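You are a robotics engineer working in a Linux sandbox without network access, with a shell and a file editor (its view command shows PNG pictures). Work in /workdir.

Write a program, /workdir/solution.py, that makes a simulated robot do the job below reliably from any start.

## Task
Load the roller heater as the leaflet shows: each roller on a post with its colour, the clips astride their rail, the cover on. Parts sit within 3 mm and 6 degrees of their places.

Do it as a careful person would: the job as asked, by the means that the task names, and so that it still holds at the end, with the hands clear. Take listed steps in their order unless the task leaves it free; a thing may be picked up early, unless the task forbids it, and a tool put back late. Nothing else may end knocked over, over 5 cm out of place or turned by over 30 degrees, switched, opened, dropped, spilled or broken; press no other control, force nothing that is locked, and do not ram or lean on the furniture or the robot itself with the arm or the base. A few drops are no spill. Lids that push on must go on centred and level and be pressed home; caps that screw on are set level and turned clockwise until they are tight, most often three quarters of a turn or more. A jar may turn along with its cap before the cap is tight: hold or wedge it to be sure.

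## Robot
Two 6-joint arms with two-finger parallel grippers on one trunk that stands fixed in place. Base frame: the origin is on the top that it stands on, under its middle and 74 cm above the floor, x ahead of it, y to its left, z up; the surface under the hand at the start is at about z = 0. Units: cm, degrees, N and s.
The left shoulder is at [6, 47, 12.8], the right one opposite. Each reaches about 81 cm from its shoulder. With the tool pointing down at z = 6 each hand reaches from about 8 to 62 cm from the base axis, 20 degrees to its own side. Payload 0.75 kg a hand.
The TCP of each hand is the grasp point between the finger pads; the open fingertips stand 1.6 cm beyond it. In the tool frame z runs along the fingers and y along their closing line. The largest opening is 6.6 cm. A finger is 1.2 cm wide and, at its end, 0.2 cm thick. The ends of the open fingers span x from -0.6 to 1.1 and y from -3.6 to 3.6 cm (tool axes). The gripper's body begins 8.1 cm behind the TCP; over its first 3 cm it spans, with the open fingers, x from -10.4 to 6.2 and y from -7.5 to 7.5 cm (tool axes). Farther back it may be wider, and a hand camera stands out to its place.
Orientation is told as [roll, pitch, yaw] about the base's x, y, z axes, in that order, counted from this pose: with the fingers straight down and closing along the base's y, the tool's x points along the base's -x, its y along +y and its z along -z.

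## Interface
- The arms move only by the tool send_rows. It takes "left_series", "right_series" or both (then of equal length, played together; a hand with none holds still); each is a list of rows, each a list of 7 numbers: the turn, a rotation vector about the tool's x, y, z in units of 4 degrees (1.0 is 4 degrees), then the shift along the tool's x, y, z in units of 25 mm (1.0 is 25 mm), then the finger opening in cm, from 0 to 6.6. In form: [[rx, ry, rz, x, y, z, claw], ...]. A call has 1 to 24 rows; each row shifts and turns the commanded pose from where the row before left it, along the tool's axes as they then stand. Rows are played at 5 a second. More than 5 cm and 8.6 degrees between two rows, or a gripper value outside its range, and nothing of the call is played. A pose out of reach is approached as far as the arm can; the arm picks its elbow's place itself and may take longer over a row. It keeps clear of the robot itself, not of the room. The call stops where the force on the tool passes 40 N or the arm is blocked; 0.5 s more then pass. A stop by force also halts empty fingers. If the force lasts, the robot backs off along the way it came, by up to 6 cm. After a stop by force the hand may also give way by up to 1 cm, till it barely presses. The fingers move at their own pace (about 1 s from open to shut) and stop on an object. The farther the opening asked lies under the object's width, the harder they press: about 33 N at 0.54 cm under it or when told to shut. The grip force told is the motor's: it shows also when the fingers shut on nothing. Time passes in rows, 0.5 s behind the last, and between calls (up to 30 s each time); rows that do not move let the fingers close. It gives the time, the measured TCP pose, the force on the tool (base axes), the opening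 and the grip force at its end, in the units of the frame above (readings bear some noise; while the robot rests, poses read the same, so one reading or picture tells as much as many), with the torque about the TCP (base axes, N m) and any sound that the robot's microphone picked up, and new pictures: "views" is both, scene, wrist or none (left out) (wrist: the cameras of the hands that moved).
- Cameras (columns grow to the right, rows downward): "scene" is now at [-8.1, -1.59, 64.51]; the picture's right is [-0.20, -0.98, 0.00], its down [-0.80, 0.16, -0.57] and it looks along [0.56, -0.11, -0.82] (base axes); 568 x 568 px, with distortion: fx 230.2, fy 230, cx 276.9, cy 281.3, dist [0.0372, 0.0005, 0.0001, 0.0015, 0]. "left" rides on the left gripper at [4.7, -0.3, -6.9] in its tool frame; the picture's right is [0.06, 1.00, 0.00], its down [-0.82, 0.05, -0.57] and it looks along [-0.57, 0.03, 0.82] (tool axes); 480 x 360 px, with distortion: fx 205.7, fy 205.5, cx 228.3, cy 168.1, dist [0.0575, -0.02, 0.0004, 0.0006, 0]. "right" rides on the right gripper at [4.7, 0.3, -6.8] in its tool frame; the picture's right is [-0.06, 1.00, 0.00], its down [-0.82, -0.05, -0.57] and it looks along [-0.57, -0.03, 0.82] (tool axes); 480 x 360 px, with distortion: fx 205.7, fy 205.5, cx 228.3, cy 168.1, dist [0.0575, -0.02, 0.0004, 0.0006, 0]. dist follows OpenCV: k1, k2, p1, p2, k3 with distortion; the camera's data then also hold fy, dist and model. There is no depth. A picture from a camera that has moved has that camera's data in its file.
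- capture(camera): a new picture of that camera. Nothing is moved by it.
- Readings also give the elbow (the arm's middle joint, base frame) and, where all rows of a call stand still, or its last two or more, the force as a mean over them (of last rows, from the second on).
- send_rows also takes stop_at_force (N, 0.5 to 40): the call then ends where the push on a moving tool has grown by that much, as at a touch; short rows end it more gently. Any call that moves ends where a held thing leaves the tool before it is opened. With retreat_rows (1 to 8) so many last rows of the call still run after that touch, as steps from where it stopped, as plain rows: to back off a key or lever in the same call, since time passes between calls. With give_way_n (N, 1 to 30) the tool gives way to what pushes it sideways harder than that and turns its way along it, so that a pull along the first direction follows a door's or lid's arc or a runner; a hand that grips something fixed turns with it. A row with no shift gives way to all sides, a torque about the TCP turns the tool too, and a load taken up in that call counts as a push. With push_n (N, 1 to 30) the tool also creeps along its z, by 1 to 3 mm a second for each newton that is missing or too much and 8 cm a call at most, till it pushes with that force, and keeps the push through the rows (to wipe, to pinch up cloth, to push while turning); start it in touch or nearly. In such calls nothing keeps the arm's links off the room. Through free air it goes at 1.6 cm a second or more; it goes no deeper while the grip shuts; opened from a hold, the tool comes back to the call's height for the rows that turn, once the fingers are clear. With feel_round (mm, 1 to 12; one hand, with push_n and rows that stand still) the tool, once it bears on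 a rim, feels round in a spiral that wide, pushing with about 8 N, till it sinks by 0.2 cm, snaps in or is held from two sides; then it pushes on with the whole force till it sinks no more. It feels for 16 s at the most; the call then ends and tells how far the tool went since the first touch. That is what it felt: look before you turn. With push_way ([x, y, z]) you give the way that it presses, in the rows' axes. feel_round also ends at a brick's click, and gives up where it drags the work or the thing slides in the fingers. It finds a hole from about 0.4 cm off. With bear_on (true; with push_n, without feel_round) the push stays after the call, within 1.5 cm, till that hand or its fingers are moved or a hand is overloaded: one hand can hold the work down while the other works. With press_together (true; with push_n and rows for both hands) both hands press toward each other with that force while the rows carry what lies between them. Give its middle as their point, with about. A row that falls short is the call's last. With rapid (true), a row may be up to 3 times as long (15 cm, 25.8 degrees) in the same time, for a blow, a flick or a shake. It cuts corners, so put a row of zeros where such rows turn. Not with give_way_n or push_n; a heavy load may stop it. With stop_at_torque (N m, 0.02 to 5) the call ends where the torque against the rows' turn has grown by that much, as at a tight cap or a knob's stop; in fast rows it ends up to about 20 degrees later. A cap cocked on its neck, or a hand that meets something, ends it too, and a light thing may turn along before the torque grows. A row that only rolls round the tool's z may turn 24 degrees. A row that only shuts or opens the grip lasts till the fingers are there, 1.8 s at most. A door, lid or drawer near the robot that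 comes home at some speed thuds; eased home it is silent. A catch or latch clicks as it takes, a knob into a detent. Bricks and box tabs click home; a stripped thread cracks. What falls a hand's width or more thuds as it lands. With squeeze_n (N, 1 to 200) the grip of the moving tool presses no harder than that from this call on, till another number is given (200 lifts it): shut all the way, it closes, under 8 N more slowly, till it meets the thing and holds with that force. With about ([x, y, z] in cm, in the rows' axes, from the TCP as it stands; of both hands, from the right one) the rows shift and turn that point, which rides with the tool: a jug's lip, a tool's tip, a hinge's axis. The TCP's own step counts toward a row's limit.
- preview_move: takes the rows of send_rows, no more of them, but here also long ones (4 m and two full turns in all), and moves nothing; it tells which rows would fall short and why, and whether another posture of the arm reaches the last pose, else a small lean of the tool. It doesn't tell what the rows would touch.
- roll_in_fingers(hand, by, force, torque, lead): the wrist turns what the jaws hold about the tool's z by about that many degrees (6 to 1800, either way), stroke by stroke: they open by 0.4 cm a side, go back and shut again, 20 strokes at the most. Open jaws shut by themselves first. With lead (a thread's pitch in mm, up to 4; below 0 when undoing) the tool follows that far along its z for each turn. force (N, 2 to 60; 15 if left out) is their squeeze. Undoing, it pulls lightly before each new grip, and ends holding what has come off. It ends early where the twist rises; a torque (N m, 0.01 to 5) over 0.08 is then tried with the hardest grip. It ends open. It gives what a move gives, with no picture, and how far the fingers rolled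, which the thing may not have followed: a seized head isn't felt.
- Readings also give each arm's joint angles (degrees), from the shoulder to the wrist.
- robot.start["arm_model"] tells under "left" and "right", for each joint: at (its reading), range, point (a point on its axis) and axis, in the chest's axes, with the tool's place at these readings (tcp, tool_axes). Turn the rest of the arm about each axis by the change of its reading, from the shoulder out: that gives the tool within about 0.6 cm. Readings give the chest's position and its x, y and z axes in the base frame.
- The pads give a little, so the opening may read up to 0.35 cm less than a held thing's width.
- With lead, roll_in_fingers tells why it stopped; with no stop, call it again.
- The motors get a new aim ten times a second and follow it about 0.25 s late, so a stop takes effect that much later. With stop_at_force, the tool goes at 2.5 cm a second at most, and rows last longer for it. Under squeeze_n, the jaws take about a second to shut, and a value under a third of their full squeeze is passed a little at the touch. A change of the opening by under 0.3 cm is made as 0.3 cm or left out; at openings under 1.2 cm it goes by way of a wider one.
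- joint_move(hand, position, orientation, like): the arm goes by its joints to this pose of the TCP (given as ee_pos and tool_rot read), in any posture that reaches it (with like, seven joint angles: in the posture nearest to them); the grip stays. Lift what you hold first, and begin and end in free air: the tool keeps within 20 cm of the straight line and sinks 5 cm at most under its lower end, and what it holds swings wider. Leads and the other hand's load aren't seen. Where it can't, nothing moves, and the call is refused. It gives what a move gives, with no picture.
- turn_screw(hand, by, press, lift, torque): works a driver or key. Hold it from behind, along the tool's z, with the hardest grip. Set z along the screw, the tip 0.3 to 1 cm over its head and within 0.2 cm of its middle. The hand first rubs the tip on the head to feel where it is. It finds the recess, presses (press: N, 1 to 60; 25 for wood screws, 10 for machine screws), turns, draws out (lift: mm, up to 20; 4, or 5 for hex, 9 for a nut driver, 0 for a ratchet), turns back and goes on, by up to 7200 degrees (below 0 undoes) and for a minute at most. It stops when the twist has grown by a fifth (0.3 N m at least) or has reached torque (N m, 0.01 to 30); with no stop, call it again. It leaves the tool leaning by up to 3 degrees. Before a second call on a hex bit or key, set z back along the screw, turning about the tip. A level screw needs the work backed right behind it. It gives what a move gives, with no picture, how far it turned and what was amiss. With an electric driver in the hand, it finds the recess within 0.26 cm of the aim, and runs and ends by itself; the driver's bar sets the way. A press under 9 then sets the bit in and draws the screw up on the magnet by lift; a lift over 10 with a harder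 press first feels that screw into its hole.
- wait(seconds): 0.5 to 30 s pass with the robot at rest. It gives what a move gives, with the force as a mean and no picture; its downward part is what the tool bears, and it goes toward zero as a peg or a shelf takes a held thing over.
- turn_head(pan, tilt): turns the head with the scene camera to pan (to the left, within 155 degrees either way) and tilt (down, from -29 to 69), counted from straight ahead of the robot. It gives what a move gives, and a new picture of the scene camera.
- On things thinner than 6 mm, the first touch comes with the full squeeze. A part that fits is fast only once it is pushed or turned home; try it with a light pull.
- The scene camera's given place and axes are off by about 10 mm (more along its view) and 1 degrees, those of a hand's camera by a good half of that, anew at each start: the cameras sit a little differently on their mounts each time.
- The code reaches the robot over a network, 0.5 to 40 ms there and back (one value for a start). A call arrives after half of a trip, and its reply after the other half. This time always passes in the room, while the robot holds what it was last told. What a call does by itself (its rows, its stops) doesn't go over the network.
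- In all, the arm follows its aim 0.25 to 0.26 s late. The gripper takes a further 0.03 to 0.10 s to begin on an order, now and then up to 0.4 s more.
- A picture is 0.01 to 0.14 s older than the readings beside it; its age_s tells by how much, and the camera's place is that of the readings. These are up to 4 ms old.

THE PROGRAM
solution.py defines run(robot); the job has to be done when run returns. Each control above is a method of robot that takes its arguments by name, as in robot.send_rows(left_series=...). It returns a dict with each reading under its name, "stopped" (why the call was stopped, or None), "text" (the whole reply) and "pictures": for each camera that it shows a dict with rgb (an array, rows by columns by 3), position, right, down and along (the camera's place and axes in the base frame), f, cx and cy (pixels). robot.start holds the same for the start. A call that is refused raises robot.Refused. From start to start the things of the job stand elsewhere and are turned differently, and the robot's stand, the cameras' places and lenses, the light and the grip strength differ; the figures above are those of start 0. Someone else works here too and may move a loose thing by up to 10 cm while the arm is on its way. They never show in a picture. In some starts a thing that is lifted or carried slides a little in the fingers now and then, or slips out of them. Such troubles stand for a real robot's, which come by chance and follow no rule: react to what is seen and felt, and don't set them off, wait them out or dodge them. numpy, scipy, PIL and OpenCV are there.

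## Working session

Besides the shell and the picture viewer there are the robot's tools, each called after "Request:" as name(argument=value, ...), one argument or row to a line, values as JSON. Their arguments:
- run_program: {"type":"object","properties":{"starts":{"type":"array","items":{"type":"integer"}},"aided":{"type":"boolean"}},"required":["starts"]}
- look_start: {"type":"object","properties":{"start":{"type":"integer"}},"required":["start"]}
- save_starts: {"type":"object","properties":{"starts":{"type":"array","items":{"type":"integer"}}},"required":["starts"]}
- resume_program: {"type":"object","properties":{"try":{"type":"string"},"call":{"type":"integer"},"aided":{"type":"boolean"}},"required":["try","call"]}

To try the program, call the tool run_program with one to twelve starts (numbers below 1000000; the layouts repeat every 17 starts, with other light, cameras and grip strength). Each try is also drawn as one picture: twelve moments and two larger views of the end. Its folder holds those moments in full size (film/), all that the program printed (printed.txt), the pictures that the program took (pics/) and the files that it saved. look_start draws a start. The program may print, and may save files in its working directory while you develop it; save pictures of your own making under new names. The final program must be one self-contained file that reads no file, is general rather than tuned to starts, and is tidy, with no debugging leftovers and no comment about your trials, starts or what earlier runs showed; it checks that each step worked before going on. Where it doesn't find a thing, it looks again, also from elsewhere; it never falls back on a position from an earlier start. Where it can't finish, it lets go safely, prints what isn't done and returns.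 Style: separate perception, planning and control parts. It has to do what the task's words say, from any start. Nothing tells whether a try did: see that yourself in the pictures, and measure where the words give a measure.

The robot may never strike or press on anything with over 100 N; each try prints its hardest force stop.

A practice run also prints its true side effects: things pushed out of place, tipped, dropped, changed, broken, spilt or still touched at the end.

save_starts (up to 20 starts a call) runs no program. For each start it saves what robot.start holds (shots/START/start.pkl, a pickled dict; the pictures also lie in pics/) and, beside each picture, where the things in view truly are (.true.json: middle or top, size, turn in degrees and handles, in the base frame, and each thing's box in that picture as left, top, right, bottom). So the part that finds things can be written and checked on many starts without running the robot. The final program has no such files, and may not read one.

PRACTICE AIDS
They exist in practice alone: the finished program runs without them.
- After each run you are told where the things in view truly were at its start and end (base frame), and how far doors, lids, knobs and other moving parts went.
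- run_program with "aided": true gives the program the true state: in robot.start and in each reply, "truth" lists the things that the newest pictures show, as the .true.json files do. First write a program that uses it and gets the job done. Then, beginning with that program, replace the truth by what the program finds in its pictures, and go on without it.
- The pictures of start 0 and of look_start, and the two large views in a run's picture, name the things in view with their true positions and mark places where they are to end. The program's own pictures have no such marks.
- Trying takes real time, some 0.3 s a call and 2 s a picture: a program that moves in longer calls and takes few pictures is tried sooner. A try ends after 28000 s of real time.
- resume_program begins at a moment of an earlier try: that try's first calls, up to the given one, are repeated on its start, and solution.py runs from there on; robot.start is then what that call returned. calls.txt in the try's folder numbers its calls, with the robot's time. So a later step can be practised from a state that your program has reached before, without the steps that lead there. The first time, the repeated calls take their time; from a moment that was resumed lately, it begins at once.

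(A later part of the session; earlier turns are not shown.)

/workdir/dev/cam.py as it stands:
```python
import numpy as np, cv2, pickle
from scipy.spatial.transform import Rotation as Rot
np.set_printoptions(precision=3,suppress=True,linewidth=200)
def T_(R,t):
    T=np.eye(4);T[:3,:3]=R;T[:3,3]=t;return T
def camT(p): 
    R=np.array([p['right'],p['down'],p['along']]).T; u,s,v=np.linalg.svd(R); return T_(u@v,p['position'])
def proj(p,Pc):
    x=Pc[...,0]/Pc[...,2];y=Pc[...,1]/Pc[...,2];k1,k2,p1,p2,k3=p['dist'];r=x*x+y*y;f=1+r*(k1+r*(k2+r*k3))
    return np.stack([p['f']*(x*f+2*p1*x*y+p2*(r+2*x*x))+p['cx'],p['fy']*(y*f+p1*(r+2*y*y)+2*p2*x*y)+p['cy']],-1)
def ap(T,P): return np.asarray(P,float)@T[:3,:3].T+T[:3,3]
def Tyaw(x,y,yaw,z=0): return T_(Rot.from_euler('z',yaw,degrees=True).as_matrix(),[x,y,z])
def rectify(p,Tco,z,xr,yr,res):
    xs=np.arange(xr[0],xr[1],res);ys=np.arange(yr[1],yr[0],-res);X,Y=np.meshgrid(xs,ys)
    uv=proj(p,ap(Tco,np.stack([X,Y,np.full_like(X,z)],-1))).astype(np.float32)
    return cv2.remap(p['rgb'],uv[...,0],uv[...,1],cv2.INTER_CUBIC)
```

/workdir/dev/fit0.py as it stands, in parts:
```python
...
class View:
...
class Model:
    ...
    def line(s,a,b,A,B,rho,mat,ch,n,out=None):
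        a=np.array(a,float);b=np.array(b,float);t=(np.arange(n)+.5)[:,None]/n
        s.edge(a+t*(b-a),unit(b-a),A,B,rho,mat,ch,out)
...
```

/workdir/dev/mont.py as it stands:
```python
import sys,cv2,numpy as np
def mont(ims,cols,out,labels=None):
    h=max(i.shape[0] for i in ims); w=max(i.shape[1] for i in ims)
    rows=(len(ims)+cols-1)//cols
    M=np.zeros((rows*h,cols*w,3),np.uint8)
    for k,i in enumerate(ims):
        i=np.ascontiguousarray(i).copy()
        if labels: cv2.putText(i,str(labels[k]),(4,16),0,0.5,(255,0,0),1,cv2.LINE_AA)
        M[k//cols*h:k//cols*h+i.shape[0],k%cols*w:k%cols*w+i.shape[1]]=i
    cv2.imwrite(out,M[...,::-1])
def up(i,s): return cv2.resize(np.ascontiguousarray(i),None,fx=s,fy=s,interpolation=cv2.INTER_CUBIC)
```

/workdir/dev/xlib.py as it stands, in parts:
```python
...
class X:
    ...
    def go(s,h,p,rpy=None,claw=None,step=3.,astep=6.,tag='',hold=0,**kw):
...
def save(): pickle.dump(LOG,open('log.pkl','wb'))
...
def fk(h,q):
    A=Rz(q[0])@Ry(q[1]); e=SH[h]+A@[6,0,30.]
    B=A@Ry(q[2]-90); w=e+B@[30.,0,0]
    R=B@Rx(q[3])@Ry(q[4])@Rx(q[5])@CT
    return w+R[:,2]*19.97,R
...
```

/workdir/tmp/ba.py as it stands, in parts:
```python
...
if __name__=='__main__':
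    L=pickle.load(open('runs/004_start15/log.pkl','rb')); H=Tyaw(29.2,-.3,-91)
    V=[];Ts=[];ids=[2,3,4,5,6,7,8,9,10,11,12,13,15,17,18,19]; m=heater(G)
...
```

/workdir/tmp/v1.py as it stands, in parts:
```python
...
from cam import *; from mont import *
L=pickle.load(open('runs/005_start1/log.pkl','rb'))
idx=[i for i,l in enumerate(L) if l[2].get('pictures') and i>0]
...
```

View /workdir/tmp/a.png

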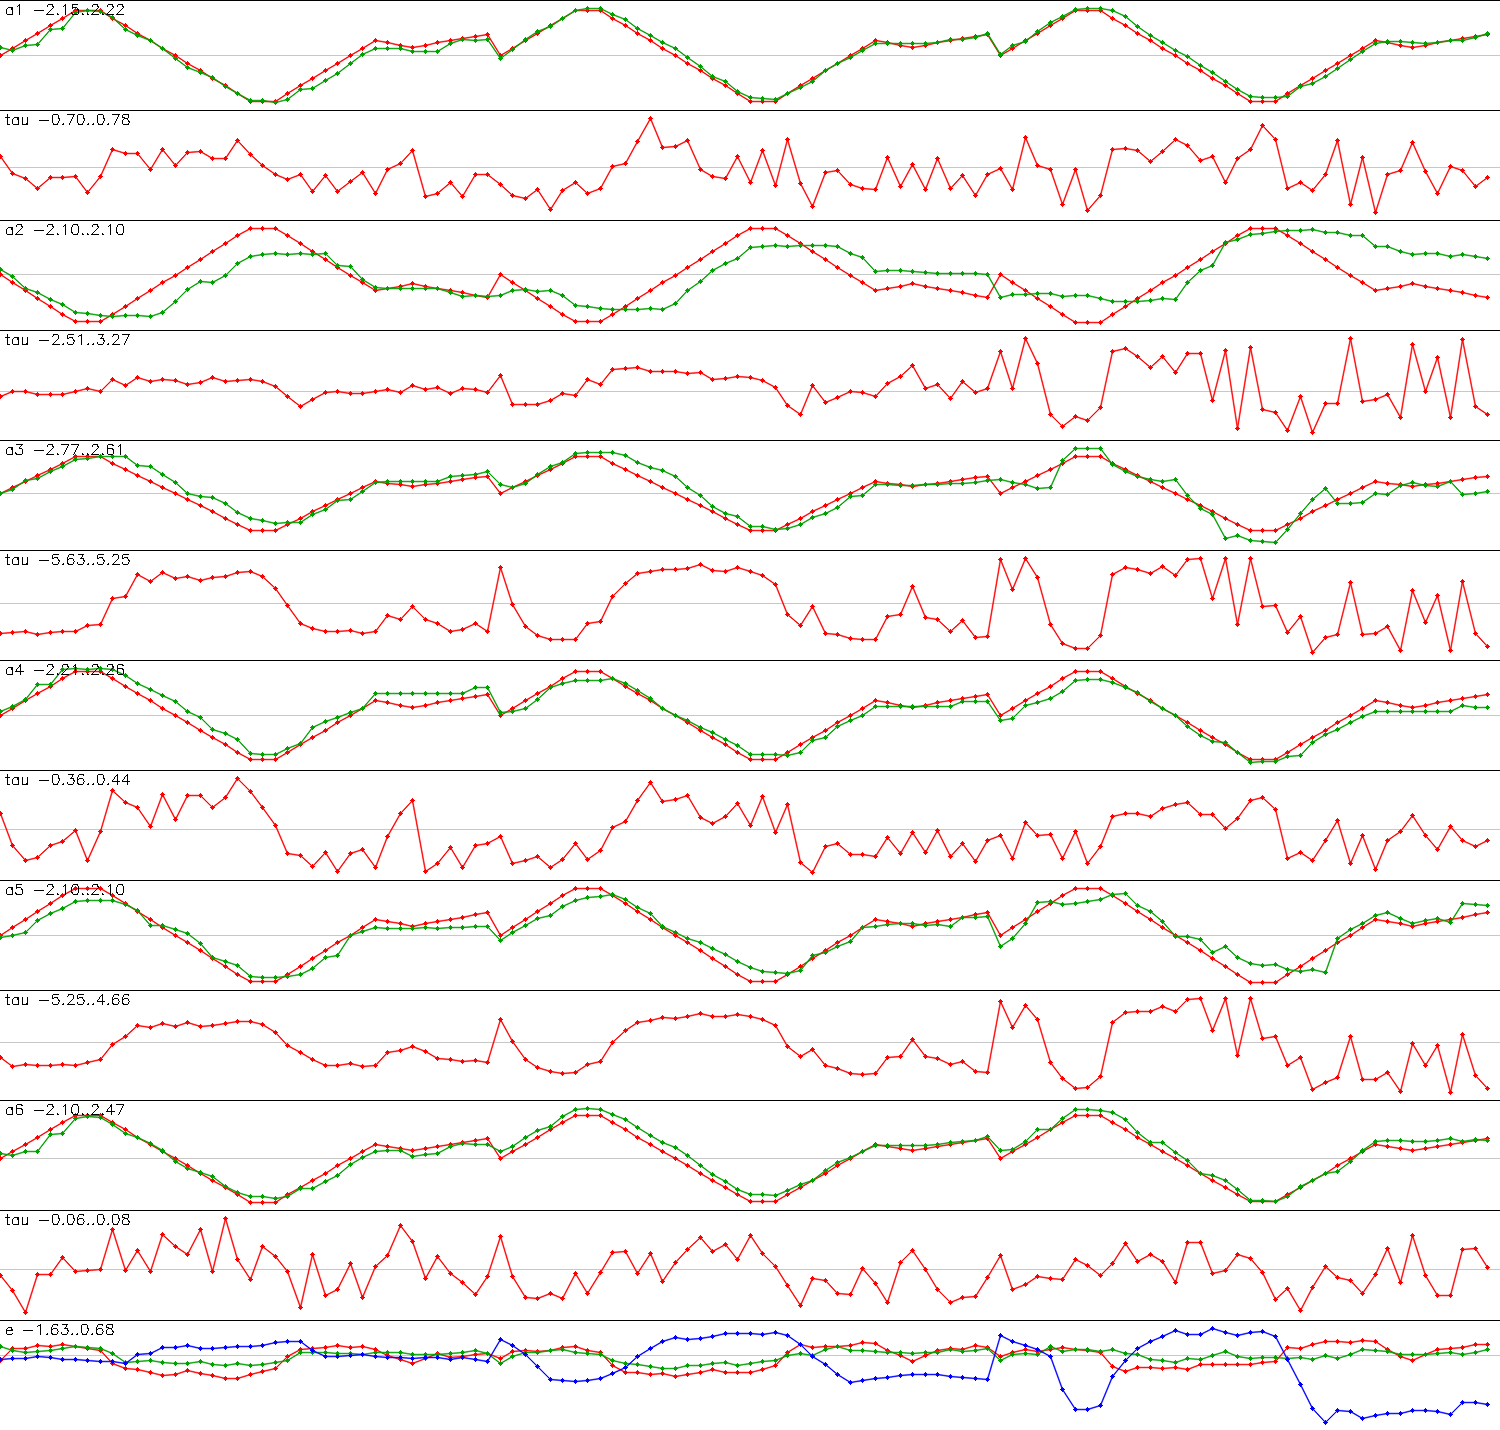

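```bash
cd /workdir && cat > dev/e8.py <<'E'
def print(*a): pass
def run(robot):
    x=X(robot); h='right'
    x.go('left',[18,35,28],[0,0,0],tag='park')
    p=np.array([26,-5,18.]); x.go(h,p,[0,0,60],tag='to')
    for k in range(12): x.go(h,p,tag='zero')
    for k in range(12): x.go(h,p+[.002*(k%2),0,0],tag='tiny')
    for k in range(16): p=p+[.05,0,0]; x.go(h,p,tag='x')
    for k in range(16): p=p+[0,.05,0]; x.go(h,p,tag='y')
    for k in range(16): p=p+[0,0,-.15]; x.go(h,p,tag='z')
    for step,hold in((3,0),(.4,0),(.4,3)):
        for k in range(8):
            x.go(h,p+[0,0,4],tag='up'); x.go(h,p,tag='dn%g_%d'%(step,hold),step=step,hold=hold)
    for k in range(8):
        x.go(h,p+[0,0,4],tag='up'); x.go(h,p+[0,0,k*.03],tag='dnv',step=.4)
    save()
E
cat dev/xlib.py dev/e8.py > solution.py
```

```text
(no output)
```

Request:
run_program(
  starts=[3],
)

```text
start 3: the program ran to its end; ended at 161 s after 138 calls; force stops 0; side effects: none; picture: runs/008_start3/film.png
truly, at the start (base frame, cm): roller heater middle [28.3, -3.4, 4.8], turned 165.0 degrees; large roller middle [46.7, 39.6, 3.7], turned -176.0 degrees; large roller middle [39.8, 21.0, 3.7], turned -90.0 degrees; large roller middle [34.1, 19.9, 3.7], turned -67.0 degrees; large roller middle [26.3, 36.5, 3.7], turned -90.0 degrees; medium roller middle [26.5, 30.6, 3.7], turned -104.0 degrees; medium roller middle [35.8, 37.0, 3.7], turned -90.0 degrees; medium roller middle [24.0, 24.2, 3.7], turned -58.0 degrees; small roller middle [48.0, 24.2, 3.7], turned 74.0 degrees; small roller middle [41.4, 39.8, 3.7], turned 180.0 degrees; small roller middle [37.4, 11.5, 3.1], turned 135.0 degrees; roller clip middle [24.3, -26.9, 2.5], turned 29.0 degrees; roller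 clip middle [30.4, -25.5, 2.5], turned -29.0 degrees; roller clip middle [26.1, -37.4, 2.5], turned -106.0 degrees; roller clip middle [23.0, -44.4, 2.5], turned -140.0 degrees; clear roller cover middle [42.3, -33.2, 5.7], turned -93.0 degrees
truly, at the end (base frame, cm): roller heater middle [28.3, -3.4, 4.8], turned 165.0 degrees; large roller middle [46.7, 39.6, 3.7], turned -176.0 degrees; large roller middle [39.8, 21.0, 3.7], turned -90.0 degrees; large roller middle [34.1, 19.9, 3.7], turned -67.0 degrees; large roller middle [26.3, 36.5, 3.7], turned -90.0 degrees; medium roller middle [26.5, 30.6, 3.7], turned -104.0 degrees; medium roller middle [35.8, 37.0, 3.7], turned -90.0 degrees; medium roller middle [24.0, 24.2, 3.7], turned -58.0 degrees; small roller middle [48.0, 24.2, 3.7], turned 74.0 degrees; small roller middle [41.4, 39.8, 3.7], turned 180.0 degrees; small roller middle [37.4, 11.5, 3.1], turned 135.0 degrees; roller clip middle [24.3, -26.9, 2.5], turned 29.0 degrees; roller clip middle [30.4, -25.5, 2.5], turned -29.0 degrees; roller clip middle [26.1, -37.4, 2.5], turned -106.0 degrees; roller clip middle [23.0, -44.4, 2.5], turned -140.0 degrees; clear roller cover middle [42.3, -33.2, 5.7], turned -93.0 degrees
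```

```bash
cd /workdir && cat > tmp/f3.py <<'E'
import sys; sys.path.insert(0,'dev')
from xlib import *
np.set_printoptions(precision=2,suppress=True,linewidth=200)
L=pickle.load(open('runs/008_start3/log.pkl','rb'))
h='right'; n=0
for t,c,r in L[2:]:
    if t=='up': continue
    print(t,r['time_s'],np.array(r[h+'_ee_pos'])-c[h][0],r[h+'_tool_rot'],r[h+'_wrist_force'])
E
python tmp/f3.py
```

```text
to 4.6 [ 0.09  0.09 -1.04] [-0.3, 1.4, 59.3] [8.6, 16.4, 3.2]
zero 5.3 [ 0.05  0.1  -1.03] [-0.3, 1.4, 59.6] [7.4, 14.9, 2.4]
zero 6.1 [ 0.04  0.1  -1.02] [-0.3, 1.4, 59.6] [7.3, 14.1, 2.4]
zero 6.8 [ 0.05  0.11 -1.01] [-0.3, 1.4, 59.6] [7.4, 14.5, 1.4]
zero 7.5 [ 0.04  0.11 -1.  ] [-0.3, 1.4, 59.6] [7.0, 13.2, 2.7]
zero 8.3 [ 0.04  0.1  -0.99] [-0.3, 1.4, 59.6] [6.2, 13.2, 1.9]
zero 9.0 [ 0.03  0.1  -0.98] [-0.3, 1.4, 59.6] [6.5, 12.4, 2.1]
zero 9.8 [ 0.02  0.1  -0.97] [-0.3, 1.4, 59.7] [6.1, 12.7, 1.6]
zero 10.5 [ 0.02  0.09 -0.96] [-0.3, 1.4, 59.7] [4.7, 11.4, 2.5]
zero 11.2 [-0.01  0.07 -0.95] [-0.3, 1.3, 59.7] [6.2, 11.2, 1.2]
zero 12.0 [-0.02  0.07 -0.94] [-0.3, 1.3, 59.7] [5.3, 11.2, 0.9]
zero 12.7 [-0.02  0.07 -0.93] [-0.3, 1.3, 59.7] [4.8, 10.6, 0.8]
zero 13.4 [-0.03  0.06 -0.91] [-0.3, 1.3, 59.7] [4.8, 10.5, 0.6]
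tiny 14.2 [-0.03  0.06 -0.9 ] [-0.3, 1.3, 59.7] [5.8, 10.0, 1.3]
tiny 14.9 [-0.04  0.05 -0.88] [-0.3, 1.3, 59.7] [3.8, 8.9, 1.3]
tiny 15.7 [-0.04  0.05 -0.87] [-0.3, 1.2, 59.7] [4.0, 8.9, 0.7]
tiny 16.4 [-0.04  0.05 -0.85] [-0.2, 1.2, 59.7] [4.3, 8.4, 0.3]
tiny 17.1 [-0.05  0.05 -0.84] [-0.2, 1.2, 59.7] [4.3, 8.7, 0.9]
tiny 17.9 [-0.05  0.04 -0.83] [-0.2, 1.2, 59.7] [5.0, 8.6, 0.4]
tiny 18.6 [-0.06  0.03 -0.82] [-0.2, 1.2, 59.7] [5.0, 8.1, 0.7]
tiny 19.4 [-0.07  0.03 -0.8 ] [-0.2, 1.2, 59.8] [4.3, 9.0, 0.8]
tiny 20.1 [-0.07  0.03 -0.79] [-0.2, 1.2, 59.8] [3.3, 9.1, 0.1]
tiny 20.8 [-0.07  0.03 -0.78] [-0.2, 1.1, 59.8] [4.7, 8.6, 0.7]
tiny 21.6 [-0.07  0.02 -0.77] [-0.2, 1.1, 59.8] [5.0, 8.5, 0.6]
tiny 22.3 [-0.03  0.06 -0.79] [-0.2, 1.1, 59.8] [4.0, 7.3, 0.5]
x 23.0 [-0.08  0.06 -0.78] [-0.2, 1.1, 59.8] [4.3, 7.7, 1.1]
x 23.8 [-0.14  0.07 -0.7 ] [-0.2, 1.0, 60.0] [-1.9, -4.4, -6.8]
x 24.5 [-0.18  0.08 -0.66] [-0.2, 0.9, 60.0] [-2.8, -3.9, -6.8]
x 25.2 [-0.18  0.05 -0.63] [-0.2, 0.9, 60.0] [-1.6, 0.8, -3.0]
x 26.0 [-0.19  0.04 -0.61] [-0.2, 0.9, 60.0] [-1.2, -1.6, -3.6]
x 26.7 [-0.18  0.02 -0.6 ] [-0.2, 0.9, 60.0] [-2.4, -3.3, -4.2]
x 27.4 [-0.22  0.02 -0.58] [-0.2, 0.8, 60.0] [-1.6, -2.0, -5.2]
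x 28.2 [-0.25  0.07 -0.51] [-0.2, 0.7, 60.0] [-3.7, -5.6, -6.0]
x 28.9 [-0.16  0.09 -0.37] [-0.2, 0.5, 60.0] [-3.5, -8.0, -5.5]
x 29.7 [-0.11  0.03 -0.35] [-0.2, 0.5, 60.0] [-3.1, -2.6, -3.0]
x 30.4 [-0.14  0.03 -0.33] [-0.2, 0.4, 60.0] [-4.1, -7.9, -6.2]
x 31.1 [-0.18  0.04 -0.31] [-0.2, 0.4, 60.0] [-4.0, -6.6, -4.3]
x 31.9 [-0.21  0.07 -0.26] [-0.2, 0.3, 60.0] [-4.4, -8.9, -6.0]
x 32.6 [-0.25  0.07 -0.24] [-0.2, 0.3, 59.9] [-5.5, -7.7, -5.2]
x 33.4 [-0.29  0.08 -0.22] [-0.2, 0.3, 59.9] [-3.2, -6.7, -5.3]
x 34.1 [-0.33  0.09 -0.16] [-0.2, 0.2, 60.0] [-5.1, -8.7, -6.6]
y 34.8 [-0.26  0.03 -0.11] [-0.2, 0.1, 59.9] [-6.3, -10.3, -5.6]
y 35.6 [-0.25 -0.01 -0.06] [-0.2, 0.1, 59.9] [-5.1, -10.5, -6.2]
y 36.3 [-0.23 -0.05 -0.04] [-0.1, 0.1, 59.9] [-6.0, -9.1, -6.8]
y 37.0 [-0.2  -0.03  0.2 ] [-0.1, -0.1, 59.9] [-6.0, -11.4, -5.8]
y 37.8 [-0.19 -0.07  0.21] [-0.1, -0.2, 59.9] [-3.2, -6.2, -2.8]
y 38.5 [-0.19 -0.13  0.21] [-0.1, -0.1, 59.9] [-4.2, -10.4, -5.2]
y 39.2 [-0.18 -0.16  0.25] [-0.1, -0.2, 59.9] [-6.2, -13.1, -6.1]
y 40.0 [-0.15 -0.16  0.33] [-0.1, -0.3, 59.9] [-6.9, -13.2, -5.6]
y 40.7 [-0.14 -0.2   0.34] [-0.1, -0.3, 59.9] [-6.8, -12.5, -5.8]
y 41.5 [-0.12 -0.2   0.43] [-0.1, -0.5, 59.9] [-6.8, -15.0, -6.5]
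y 42.2 [-0.1  -0.21  0.44] [-0.1, -0.5, 59.9] [-5.8, -11.7, -3.6]
y 42.9 [-0.04 -0.14  0.35] [-0.1, -0.5, 59.9] [-7.2, -14.5, -6.5]
y 43.7 [-0.03 -0.18  0.36] [-0.1, -0.5, 59.9] [-5.9, -14.1, -5.1]
y 44.4 [-0.03 -0.22  0.36] [-0.1, -0.5, 59.9] [-7.5, -15.0, -6.2]
y 45.1 [-0.03 -0.25  0.37] [-0.1, -0.5, 59.9] [-6.3, -13.5, -6.0]
y 45.9 [-0.03 -0.29  0.37] [-0.1, -0.5, 59.9] [-6.8, -15.7, -6.1]
z 46.6 [-0.03 -0.27  0.54] [-0.1, -0.5, 59.9] [-5.3, -10.9, -2.1]
z 47.4 [-0.01 -0.23  0.42] [-0.1, -0.2, 59.9] [-5.6, -11.4, -2.2]
z 48.1 [-0.   -0.21  0.57] [-0.1, -0.2, 59.9] [-3.7, -8.5, -0.9]
z 48.8 [ 0.04 -0.13  0.72] [-0.1, -0.5, 59.9] [0.9, 1.8, 4.3]
z 49.6 [ 0.06 -0.08  0.75] [-0.1, -0.6, 59.9] [2.0, 3.1, 5.4]
z 50.3 [ 0.06 -0.06  0.85] [-0.1, -0.7, 59.9] [1.6, 1.8, 5.8]
z 51.0 [ 0.08 -0.01  0.87] [-0.1, -0.8, 59.9] [1.5, 1.3, 4.6]
z 51.8 [0.09 0.   0.81] [-0.1, -0.8, 59.9] [1.3, 2.2, 5.0]
z 52.6 [ 0.05 -0.05  0.66] [-0.1, -0.6, 59.9] [1.5, 1.6, 4.4]
z 53.4 [ 0.06 -0.02  0.79] [-0.1, -0.7, 59.9] [1.1, 1.7, 5.3]
z 54.1 [ 0.04 -0.06  0.76] [-0.1, -0.6, 59.9] [1.6, 3.4, 5.4]
z 54.8 [ 0.06 -0.03  0.74] [-0.1, -0.6, 59.9] [1.6, 3.3, 4.5]
z 55.6 [ 0.07 -0.01  0.82] [-0.1, -0.7, 59.9] [1.2, 2.1, 5.7]
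z 56.3 [0.09 0.03 0.88] [-0.1, -0.8, 59.9] [1.6, 2.1, 4.9]
z 57.0 [0.09 0.02 0.86] [-0.1, -0.8, 59.9] [1.6, 1.7, 5.1]
z 57.8 [0.07 0.02 0.86] [-0.1, -0.8, 59.9] [1.5, 1.5, 5.9]
dn3_0 59.6 [-0.07 -0.11  0.53] [-0.1, -0.3, 59.9] [2.2, 5.1, 4.8]
dn3_0 61.5 [-0.03 -0.19  0.22] [-0.1, -0.2, 60.0] [1.9, 5.8, 3.7]
dn3_0 63.4 [-0.03 -0.17  0.32] [-0.1, -0.2, 59.9] [2.4, 5.8, 4.5]
dn3_0 65.3 [-0.03 -0.14  0.41] [-0.1, -0.2, 59.9] [2.7, 6.2, 4.1]
dn3_0 67.2 [ 0.01 -0.01  0.54] [-0.1, -0.6, 59.9] [0.9, 2.7, 5.1]
dn3_0 69.0 [-0.03 -0.1   0.43] [-0.1, -0.3, 59.9] [2.9, 4.9, 4.1]
dn3_0 70.9 [-0.04 -0.09  0.38] [-0.1, -0.3, 59.9] [3.6, 4.3, 4.6]
dn3_0 72.8 [0.04 0.05 0.89] [-0.1, -0.7, 59.9] [1.1, 2.4, 4.4]
dn0.4_0 76.2 [-0.03 -0.07  0.46] [-0.1, -0.3, 59.9] [2.7, 5.1, 4.0]
dn0.4_0 79.7 [-0.02 -0.02  0.44] [-0.1, -0.4, 59.9] [2.4, 4.2, 5.3]
dn0.4_0 83.2 [-0.    0.03  0.52] [-0.1, -0.5, 59.9] [1.7, 3.9, 4.6]
dn0.4_0 86.7 [0.06 0.11 0.79] [-0.1, -0.7, 59.9] [0.5, 3.4, 4.6]
dn0.4_0 90.1 [ 0.04 -0.06  0.46] [-0.1, -0.3, 59.9] [3.6, 5.0, 4.2]
dn0.4_0 93.6 [-0.    0.03  0.52] [-0.1, -0.4, 59.9] [1.8, 4.0, 4.8]
dn0.4_0 97.1 [0.07 0.08 0.69] [-0.1, -0.6, 60.0] [1.5, 3.4, 4.3]
dn0.4_0 100.6 [-0.   -0.01  0.4 ] [-0.1, -0.3, 59.9] [2.5, 6.0, 5.2]
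dn0.4_3 104.6 [ 0.02 -0.04  0.32] [-0.1, -0.2, 59.9] [2.2, 5.6, 4.2]
dn0.4_3 108.7 [-0.01 -0.06  0.22] [-0.1, -0.1, 59.9] [3.5, 6.0, 4.9]
dn0.4_3 112.8 [0.06 0.07 0.47] [-0.1, -0.5, 59.9] [2.0, 3.2, 5.6]
dn0.4_3 116.9 [-0.06  0.01  0.27] [-0.1, -0.2, 59.9] [2.8, 6.2, 4.2]
dn0.4_3 120.9 [-0.06  0.    0.28] [-0.1, -0.1, 59.9] [2.1, 6.5, 4.5]
dn0.4_3 125.0 [-0.07 -0.04  0.27] [-0.1, -0.1, 59.9] [3.9, 6.0, 3.9]
dn0.4_3 129.1 [-0.06  0.06  0.38] [-0.1, -0.2, 59.9] [2.2, 5.0, 4.6]
dn0.4_3 133.2 [0.03 0.03 0.31] [-0.1, -0.3, 60.0] [2.6, 4.1, 4.6]
dnv 136.6 [0.04 0.04 0.47] [-0.1, -0.3, 59.9] [1.4, 6.1, 4.4]
dnv 140.1 [0.05 0.05 0.47] [-0.1, -0.3, 59.9] [3.3, 4.3, 3.6]
dnv 143.6 [0.04 0.04 0.47] [-0.1, -0.3, 59.9] [1.9, 5.3, 4.5]
dnv 147.1 [ 0.03 -0.01  0.28] [-0.1, -0.2, 59.9] [2.7, 6.3, 4.1]
dnv 150.5 [ 0.02 -0.01  0.34] [-0.1, -0.1, 59.9] [3.0, 6.0, 4.6]
dnv 154.0 [0.06 0.05 0.41] [-0.1, -0.3, 59.9] [2.8, 6.1, 4.8]
dnv 157.5 [0.03 0.01 0.45] [-0.1, -0.2, 59.9] [2.4, 5.9, 4.4]
dnv 160.9 [ 0.02 -0.04  0.26] [-0.1, 0.0, 59.9] [3.2, 7.8, 3.7]
```

```bash
cd /workdir && cat > tmp/v2.py <<'E'
import sys; sys.path.insert(0,'dev')
from fit0 import *; from mont import *
ims=[];lab=[]
for s,h in((3,'right'),(5,'left')):
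    L=pickle.load(open(f'runs/007_start{s}/log.pkl','rb'))
    F=[r for t,c,r in L if t=='F' and h in r['pictures']]
    print([r[h+'_gripper_width'] for r in F])
    for r in (F[0],F[2],F[4]):
        v=View(r['pictures'][h]); ims.append((255*np.clip(v.rgb/255,0,1)**.55).astype(np.uint8)[::-1,::-1]); lab.append(r[h+'_gripper_width'])
mont(ims,3,'tmp/a.png',lab)
mont([up(ims[1][150:290,130:370],6)],1,'tmp/b.png')
E
python tmp/v2.py
```

```text
[6.61, 5.01, 3.61, 2.41, 1.4]
[6.6, 5.0, 3.6, 2.4, 1.39]
```

View /workdir/tmp/a.png

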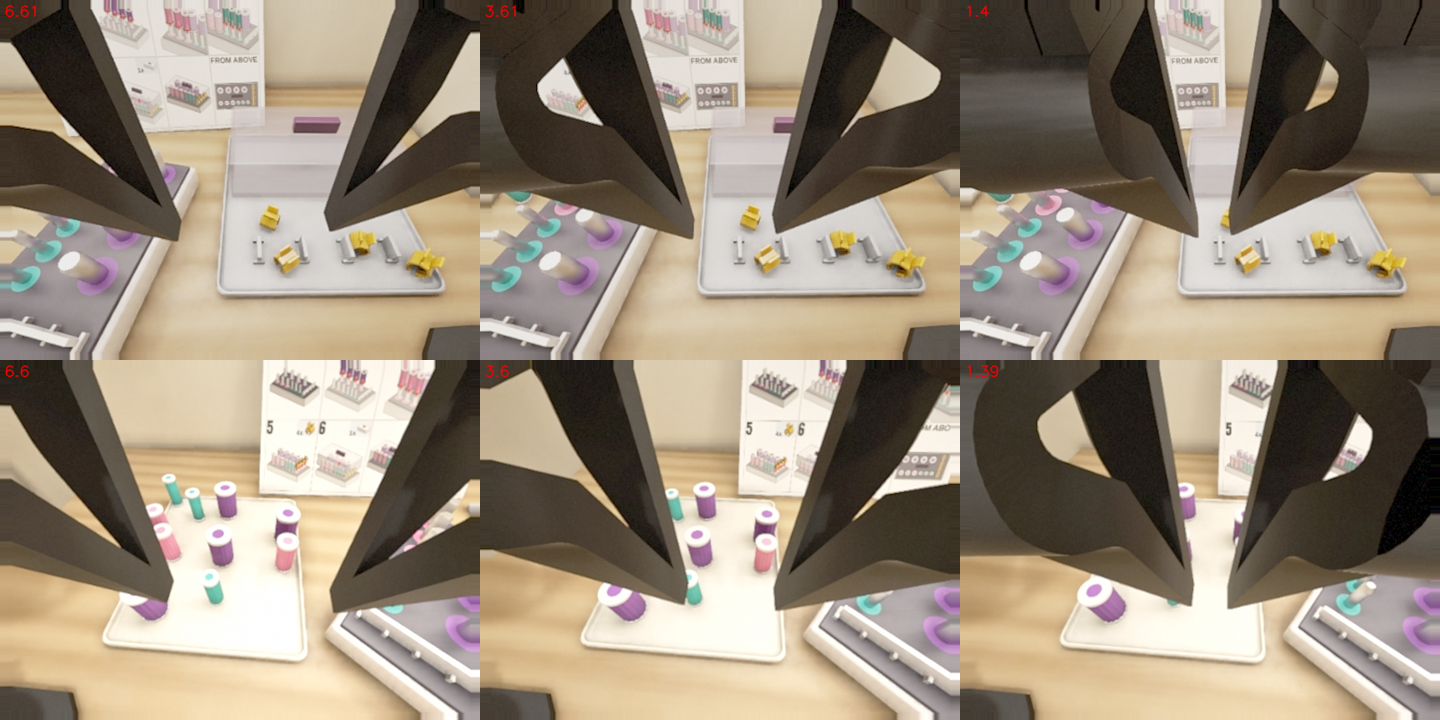

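View /workdir/tmp/b.png

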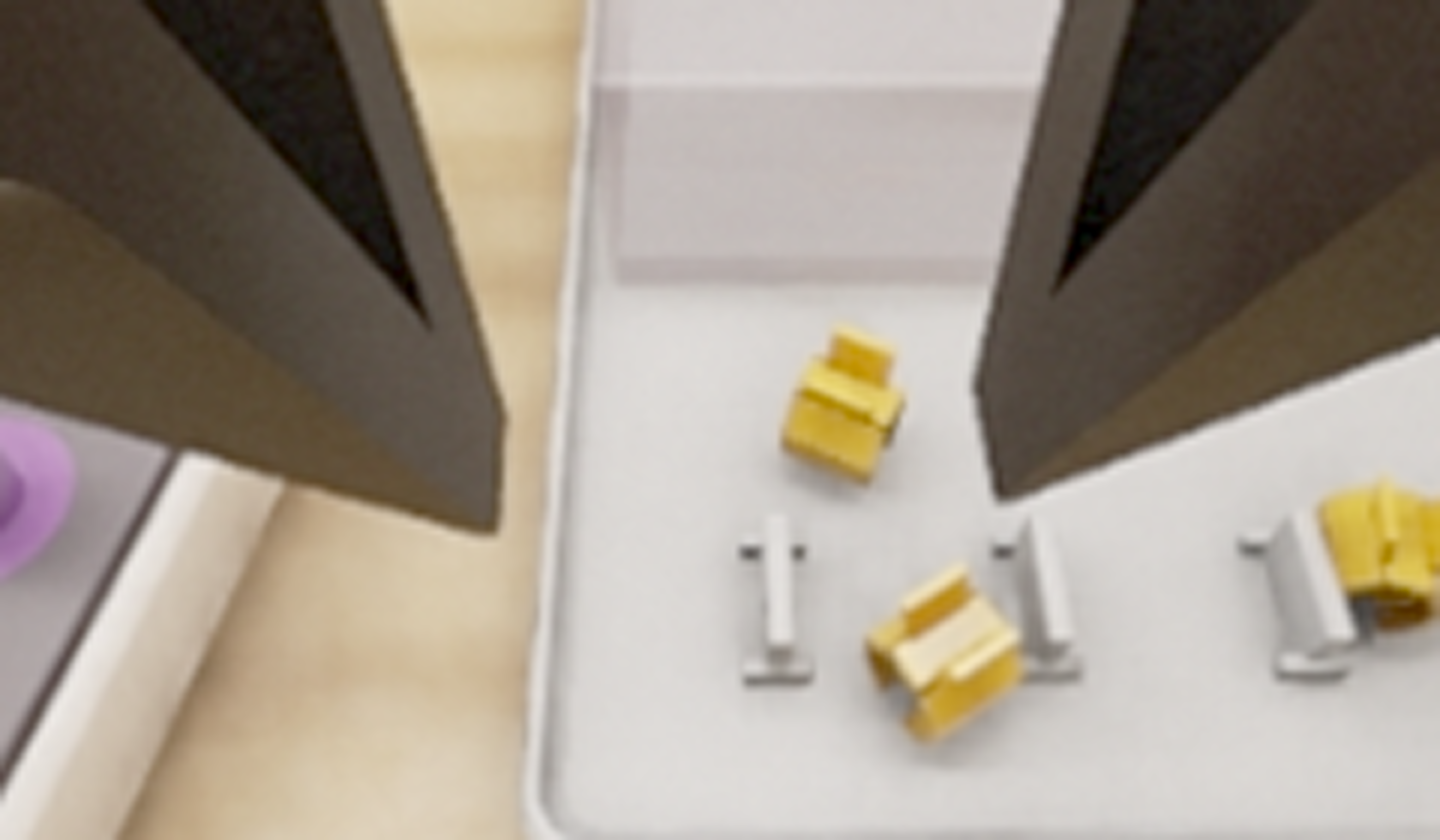

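```bash
mkdir -p /workdir/src && cd /workdir && cat > src/10_geometry.py <<'E'
"""Load a hot-roller heater: rollers on their posts, clips on the rail, cover on.

The file has four parts:
  geometry    poses, the arm's kinematics and the shapes of the things
  perception  finding things in pictures and fitting their edges; calibration
  planning    choosing a hand, a grasp and, where no hand reaches both ends, a stopover
  control     moving the arms, picking, seating, checking, and the job itself
Lengths are in cm and angles in degrees. A pose is a 4 x 4 matrix.
"""
import itertools

import cv2
import numpy as np
from scipy.spatial.transform import Rotation

# =============================================================================
# Geometry
# =============================================================================

X, Y, Z = np.eye(3)
HANDS = ("left", "right")
SIDE = {"left": 1, "right": -1}
TOOL_DOWN = np.diag([-1.0, 1.0, -1.0])


def unit(v):
    return v / np.maximum(np.linalg.norm(v, axis=-1, keepdims=True), 1e-9)


def wrap(angle, period=360):
    return (angle + period / 2) % period - period / 2


def turn(axis, angle):
    """The rotation about axis 0, 1 or 2."""
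    c, s = np.cos(np.radians(angle)), np.sin(np.radians(angle))
    i, j = (axis + 1) % 3, (axis + 2) % 3
    R = np.eye(3)
    R[i, i], R[i, j], R[j, i], R[j, j] = c, -s, s, c
    return R


def pose(R=np.eye(3), p=(0, 0, 0)):
    T = np.eye(4)
    T[:3, :3], T[:3, 3] = R, p
    return T


def upright(x, y, z=0.0, yaw=0.0):
    return pose(turn(2, yaw), (x, y, z))


def inverse(T):
    return pose(T[:3, :3].T, -T[:3, :3].T @ T[:3, 3])


def apply(T, points):
    return np.asarray(points, float) @ T[:3, :3].T + T[:3, 3]


def shifted(T, by):
    return pose(T[:3, :3], T[:3, 3] + by)


def yaw_of(T):
    return np.degrees(np.arctan2(T[1, 0], T[0, 0]))


def tilt_of(T):
    return np.degrees(np.arccos(np.clip(T[2, 2], -1, 1)))


def levelled(T):
    return upright(*T[:3, 3], yaw_of(T))


def apart(A, B):
    """The distance between two poses, seen from above."""
    return np.linalg.norm(A[:2, 3] - B[:2, 3])


def from_twist(x):
    """A pose from a rotation vector (radians) and a shift."""
    return pose(Rotation.from_rotvec(x[:3]).as_matrix(), x[3:])


def to_twist(T):
    return np.r_[Rotation.from_matrix(T[:3, :3]).as_rotvec(), T[:3, 3]]


def adjoint(T):
    """Carries a small twist from the frame T into the frame that T is given in."""
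    R = T[:3, :3]
    return np.block([[R, np.zeros((3, 3))], [np.cross(T[:3, 3], R.T).T, R]])


def spread(turns, shifts):
    """The covariance of a twist with these deviations about and along the axes."""
    return np.diag(np.r_[np.radians(turns) * np.ones(3), np.multiply(shifts, np.ones(3))] ** 2)


# ---- The arm ----------------------------------------------------------------

UPPER_ARM, FOREARM, WRIST_TO_TCP = np.array([6.0, 0.0, 30.0]), 30.0, 19.97
FLANGE = turn(1, 90)


def shoulder(hand):
    return np.array([6.0, 47.0 * SIDE[hand], 12.8])


def forward_kinematics(hand, q):
    upper = turn(2, q[0]) @ turn(1, q[1])
    fore = upper @ turn(1, q[2] - 90)
    R = fore @ turn(0, q[3]) @ turn(1, q[4]) @ turn(0, q[5]) @ FLANGE
    return pose(R, shoulder(hand) + upper @ UPPER_ARM + fore[:, 0] * FOREARM + R[:, 2] * WRIST_TO_TCP)


def inverse_kinematics(hand, T):
    """The joint angles for one tool pose or for a stack of them; NaN where out of reach."""
    wrist = T[..., :3, 3] - T[..., :3, 2] * WRIST_TO_TCP - shoulder(hand)
    x, y, z = np.moveaxis(wrist, -1, 0)
    upper, crook = np.linalg.norm(UPPER_ARM), np.arctan2(UPPER_ARM[0], UPPER_ARM[2])
    with np.errstate(invalid="ignore"):
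        bend = np.arccos((x * x + y * y + z * z - upper ** 2 - FOREARM ** 2) / (2 * upper * FOREARM))
    rise = np.arctan2(z, np.hypot(x, y)) + np.arctan2(FOREARM * np.sin(bend), upper + FOREARM * np.cos(bend))
    a1, dip = np.arctan2(y, x), bend - rise
    ahead = np.stack([np.cos(a1) * np.cos(dip), np.sin(a1) * np.cos(dip), -np.sin(dip)], -1)
    across = np.stack([-np.sin(a1), np.cos(a1), 0 * a1], -1)
    M = np.stack([ahead, across, np.cross(ahead, across)], -2) @ T[..., :3, :3] @ FLANGE.T
    return np.degrees(np.stack([a1, np.pi / 2 - crook - rise, bend + crook,
                                np.arctan2(M[..., 1, 0], -M[..., 2, 0]),
                                np.arccos(np.clip(M[..., 0, 0], -1, 1)),
                                np.arctan2(M[..., 0, 1], M[..., 0, 2])], -1))


def tool_pose(position, yaw=0.0, pitch=0.0):
    """Fingers down, turned by yaw, then pitched so that they point away from the camera's side."""
    return pose(turn(2, yaw) @ turn(1, -pitch) @ TOOL_DOWN, position)


def read_tool_pose(reply, hand):
    R = Rotation.from_euler("xyz", reply[hand + "_tool_rot"], degrees=True).as_matrix()
    return pose(R @ TOOL_DOWN, reply[hand + "_ee_pos"])


def read_camera_pose(picture):
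    u, _, vt = np.linalg.svd(np.array([picture["right"], picture["down"], picture["along"]]).T)
    return pose(u @ vt, picture["position"])


E
cat > dev/load.py <<'E'
"""exec all source parts into one namespace"""
import glob, pickle, json, time, sys, numpy as np
for _f in sorted(glob.glob('/workdir/src/*.py')): exec(compile(open(_f).read(),_f,'exec'),globals())
from mont import *
np.set_printoptions(precision=3,suppress=True,linewidth=200)
def log(run): return pickle.load(open(f'/workdir/runs/{run}/log.pkl','rb'))
def shot(s): return pickle.load(open(f'/workdir/shots/{s}/start.pkl','rb'))
def truth(s): return json.load(open(f'/workdir/shots/{s}/pics/000_scene.true.json'))['things']
E
cat > tmp/t1.py <<'E'
import sys; sys.path.insert(0,'dev')
from load import *
import xlib
rng=np.random.default_rng(0)
for k in range(3):
    q=np.array([30,10,80,10,70,-120])+rng.normal(0,20,6); T=forward_kinematics('left',q); p,R=xlib.fk('left',q)
    print(abs(T-pose(R,p)).max(), inverse_kinematics('left',T)-q)
print(inverse_kinematics('left',np.stack([T,shifted(T,[100,0,0])])))
x=rng.normal(0,1e-4,6); print(to_twist(T@from_twist(x)@inverse(T))/1e-4, adjoint(T)@x/1e-4)
for h in HANDS:
    M=[]
    for s in range(17):
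        r=shot(s); M.append(to_twist(inverse(read_tool_pose(r,h))@read_camera_pose(r['pictures'][h])))
    M=np.array(M); print(h,M.mean(0),M.std(0)); print(from_twist(M.mean(0)))
    print([round(shot(s)['pictures'][h]['f']) for s in range(17)])
print(shot(0)['arm_model']['left'])
E
python tmp/t1.py
```

```text
7.105427357601002e-15 [ 0.  0. -0.  0.  0.  0.]
1.0658141036401503e-14 [-0.  0.  0. -0. -0.  0.]
1.1102230246251565e-16 [-0.  0. -0.  0.  0. -0.]
[[ -16.501    5.624   55.082   -4.645   59.115 -126.326]
 [  -4.264      nan      nan      nan      nan      nan]]
[ -0.701  -0.796  -0.386  26.131 -12.228 -21.796] [ -0.701  -0.796  -0.386  26.131 -12.227 -21.797]
left [-0.49  -0.462  1.46   4.705 -0.273 -6.83 ] [0.001 0.001 0.001 0.116 0.088 0.024]
[[ 0.06  -0.816 -0.574  4.705]
 [ 0.998  0.049  0.034 -0.273]
 [-0.    -0.575  0.818 -6.83 ]
 [ 0.     0.     0.     1.   ]]
[206, 206, 206, 206, 206, 206, 206, 206, 206, 206, 206, 206, 206, 206, 206, 206, 206]
right [-0.469 -0.498  1.575  4.703  0.282 -6.913] [0.002 0.001 0.001 0.09  0.076 0.017]
[[-0.06  -0.817 -0.574  4.703]
 [ 0.998 -0.049 -0.034  0.282]
 [-0.    -0.575  0.818 -6.913]
 [ 0.     0.     0.     1.   ]]
[206, 206, 206, 206, 206, 206, 206, 206, 206, 206, 206, 206, 206, 206, 206, 206, 206]
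{'at': [60.14, 16.47, 0.0, 57.57, 0.05, 106.78, 60.12], 'range': [[-175.0, 175.0], [-104.0, 70.0], [0.0, 0.0], [2.0, 178.0], [-175.0, 175.0], [-105.0, 126.0], [-175.0, 175.0]], 'point': [[6.0, 47.0, -4.8], [6.0, 47.0, 0.0], [6.0, 47.0, 0.0], [13.08, 34.67, 27.08], [22.65, 17.99, 32.58], [27.44, 9.66, 35.33], [27.36, 9.78, 24.86]], 'axis': [[0.0, 0.0, -1.0], [0.8672, 0.4979, 0.0], [0.0, 0.0, 0.0], [0.8672, 0.4979, 0.0], [-0.4787, 0.8338, -0.2749], [0.8674, 0.4977, -0.0008], [0.0079, -0.0121, 0.9999]], 'slides': [False, False, False, False, False, False, False], 'tcp': [27.29, 9.9, 15.36], 'tool_axes': [[-1.0, -0.0002, 0.0071], [-0.0001, 0.9999, 0.0121], [-0.0071, 0.0121, -0.9999]]}
```

```bash
cd /workdir && cat > tmp/c1.py <<'E'
import sys; sys.path.insert(0,'dev')
from load import *
ims=[]
for cams in(('scene',),('left','right')):
    H=np.zeros((360,100)); C=np.zeros((360,100,3))
    pics=[shot(s)['pictures'][c]['rgb'] for s in range(17) for c in cams]
    if len(cams)>1:
        for run in ['006_start%d'%k for k in(0,2,4,7,9,13)]+['005_start1','004_start15']:
            pics+=[p['rgb'] for t,c,r in log(run)[1::3] for p in r.get('pictures',{}).values()]
    for im in pics:
        hsv=cv2.cvtColor(im.astype(np.float32)/255,cv2.COLOR_RGB2HSV); k=(im.max(2).astype(int)-im.min(2))>18
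        i=(hsv[...,0][k].astype(int)%360,np.minimum(99,(hsv[...,1][k]*100).astype(int)))
        np.add.at(H,i,1); np.add.at(C,i,im[k])
    C/=np.maximum(H,1)[...,None]; a=np.clip(np.log10(H+1)/3,0,1)[...,None]
    im=cv2.resize((C/np.maximum(C.max(2,keepdims=True),1)*255*a).astype(np.uint8).transpose(1,0,2),None,fx=4,fy=4,interpolation=0)
    for h in range(0,360,20): cv2.putText(im,str(h),(h*4,395),0,.4,(255,255,255)); cv2.line(im,(h*4,0),(h*4,380),(60,60,60))
    for s in range(0,100,20): cv2.line(im,(0,s*4),(1440,s*4),(60,60,60))
    ims.append(im)
mont(ims,1,'tmp/a.png')
mont([up(shot(s)['pictures']['scene']['rgb'][190:400,120:450],1.1) for s in range(1,17)],4,'tmp/b.png',list(range(1,17)))
E
python tmp/c1.py
```

```text
(no output)
```

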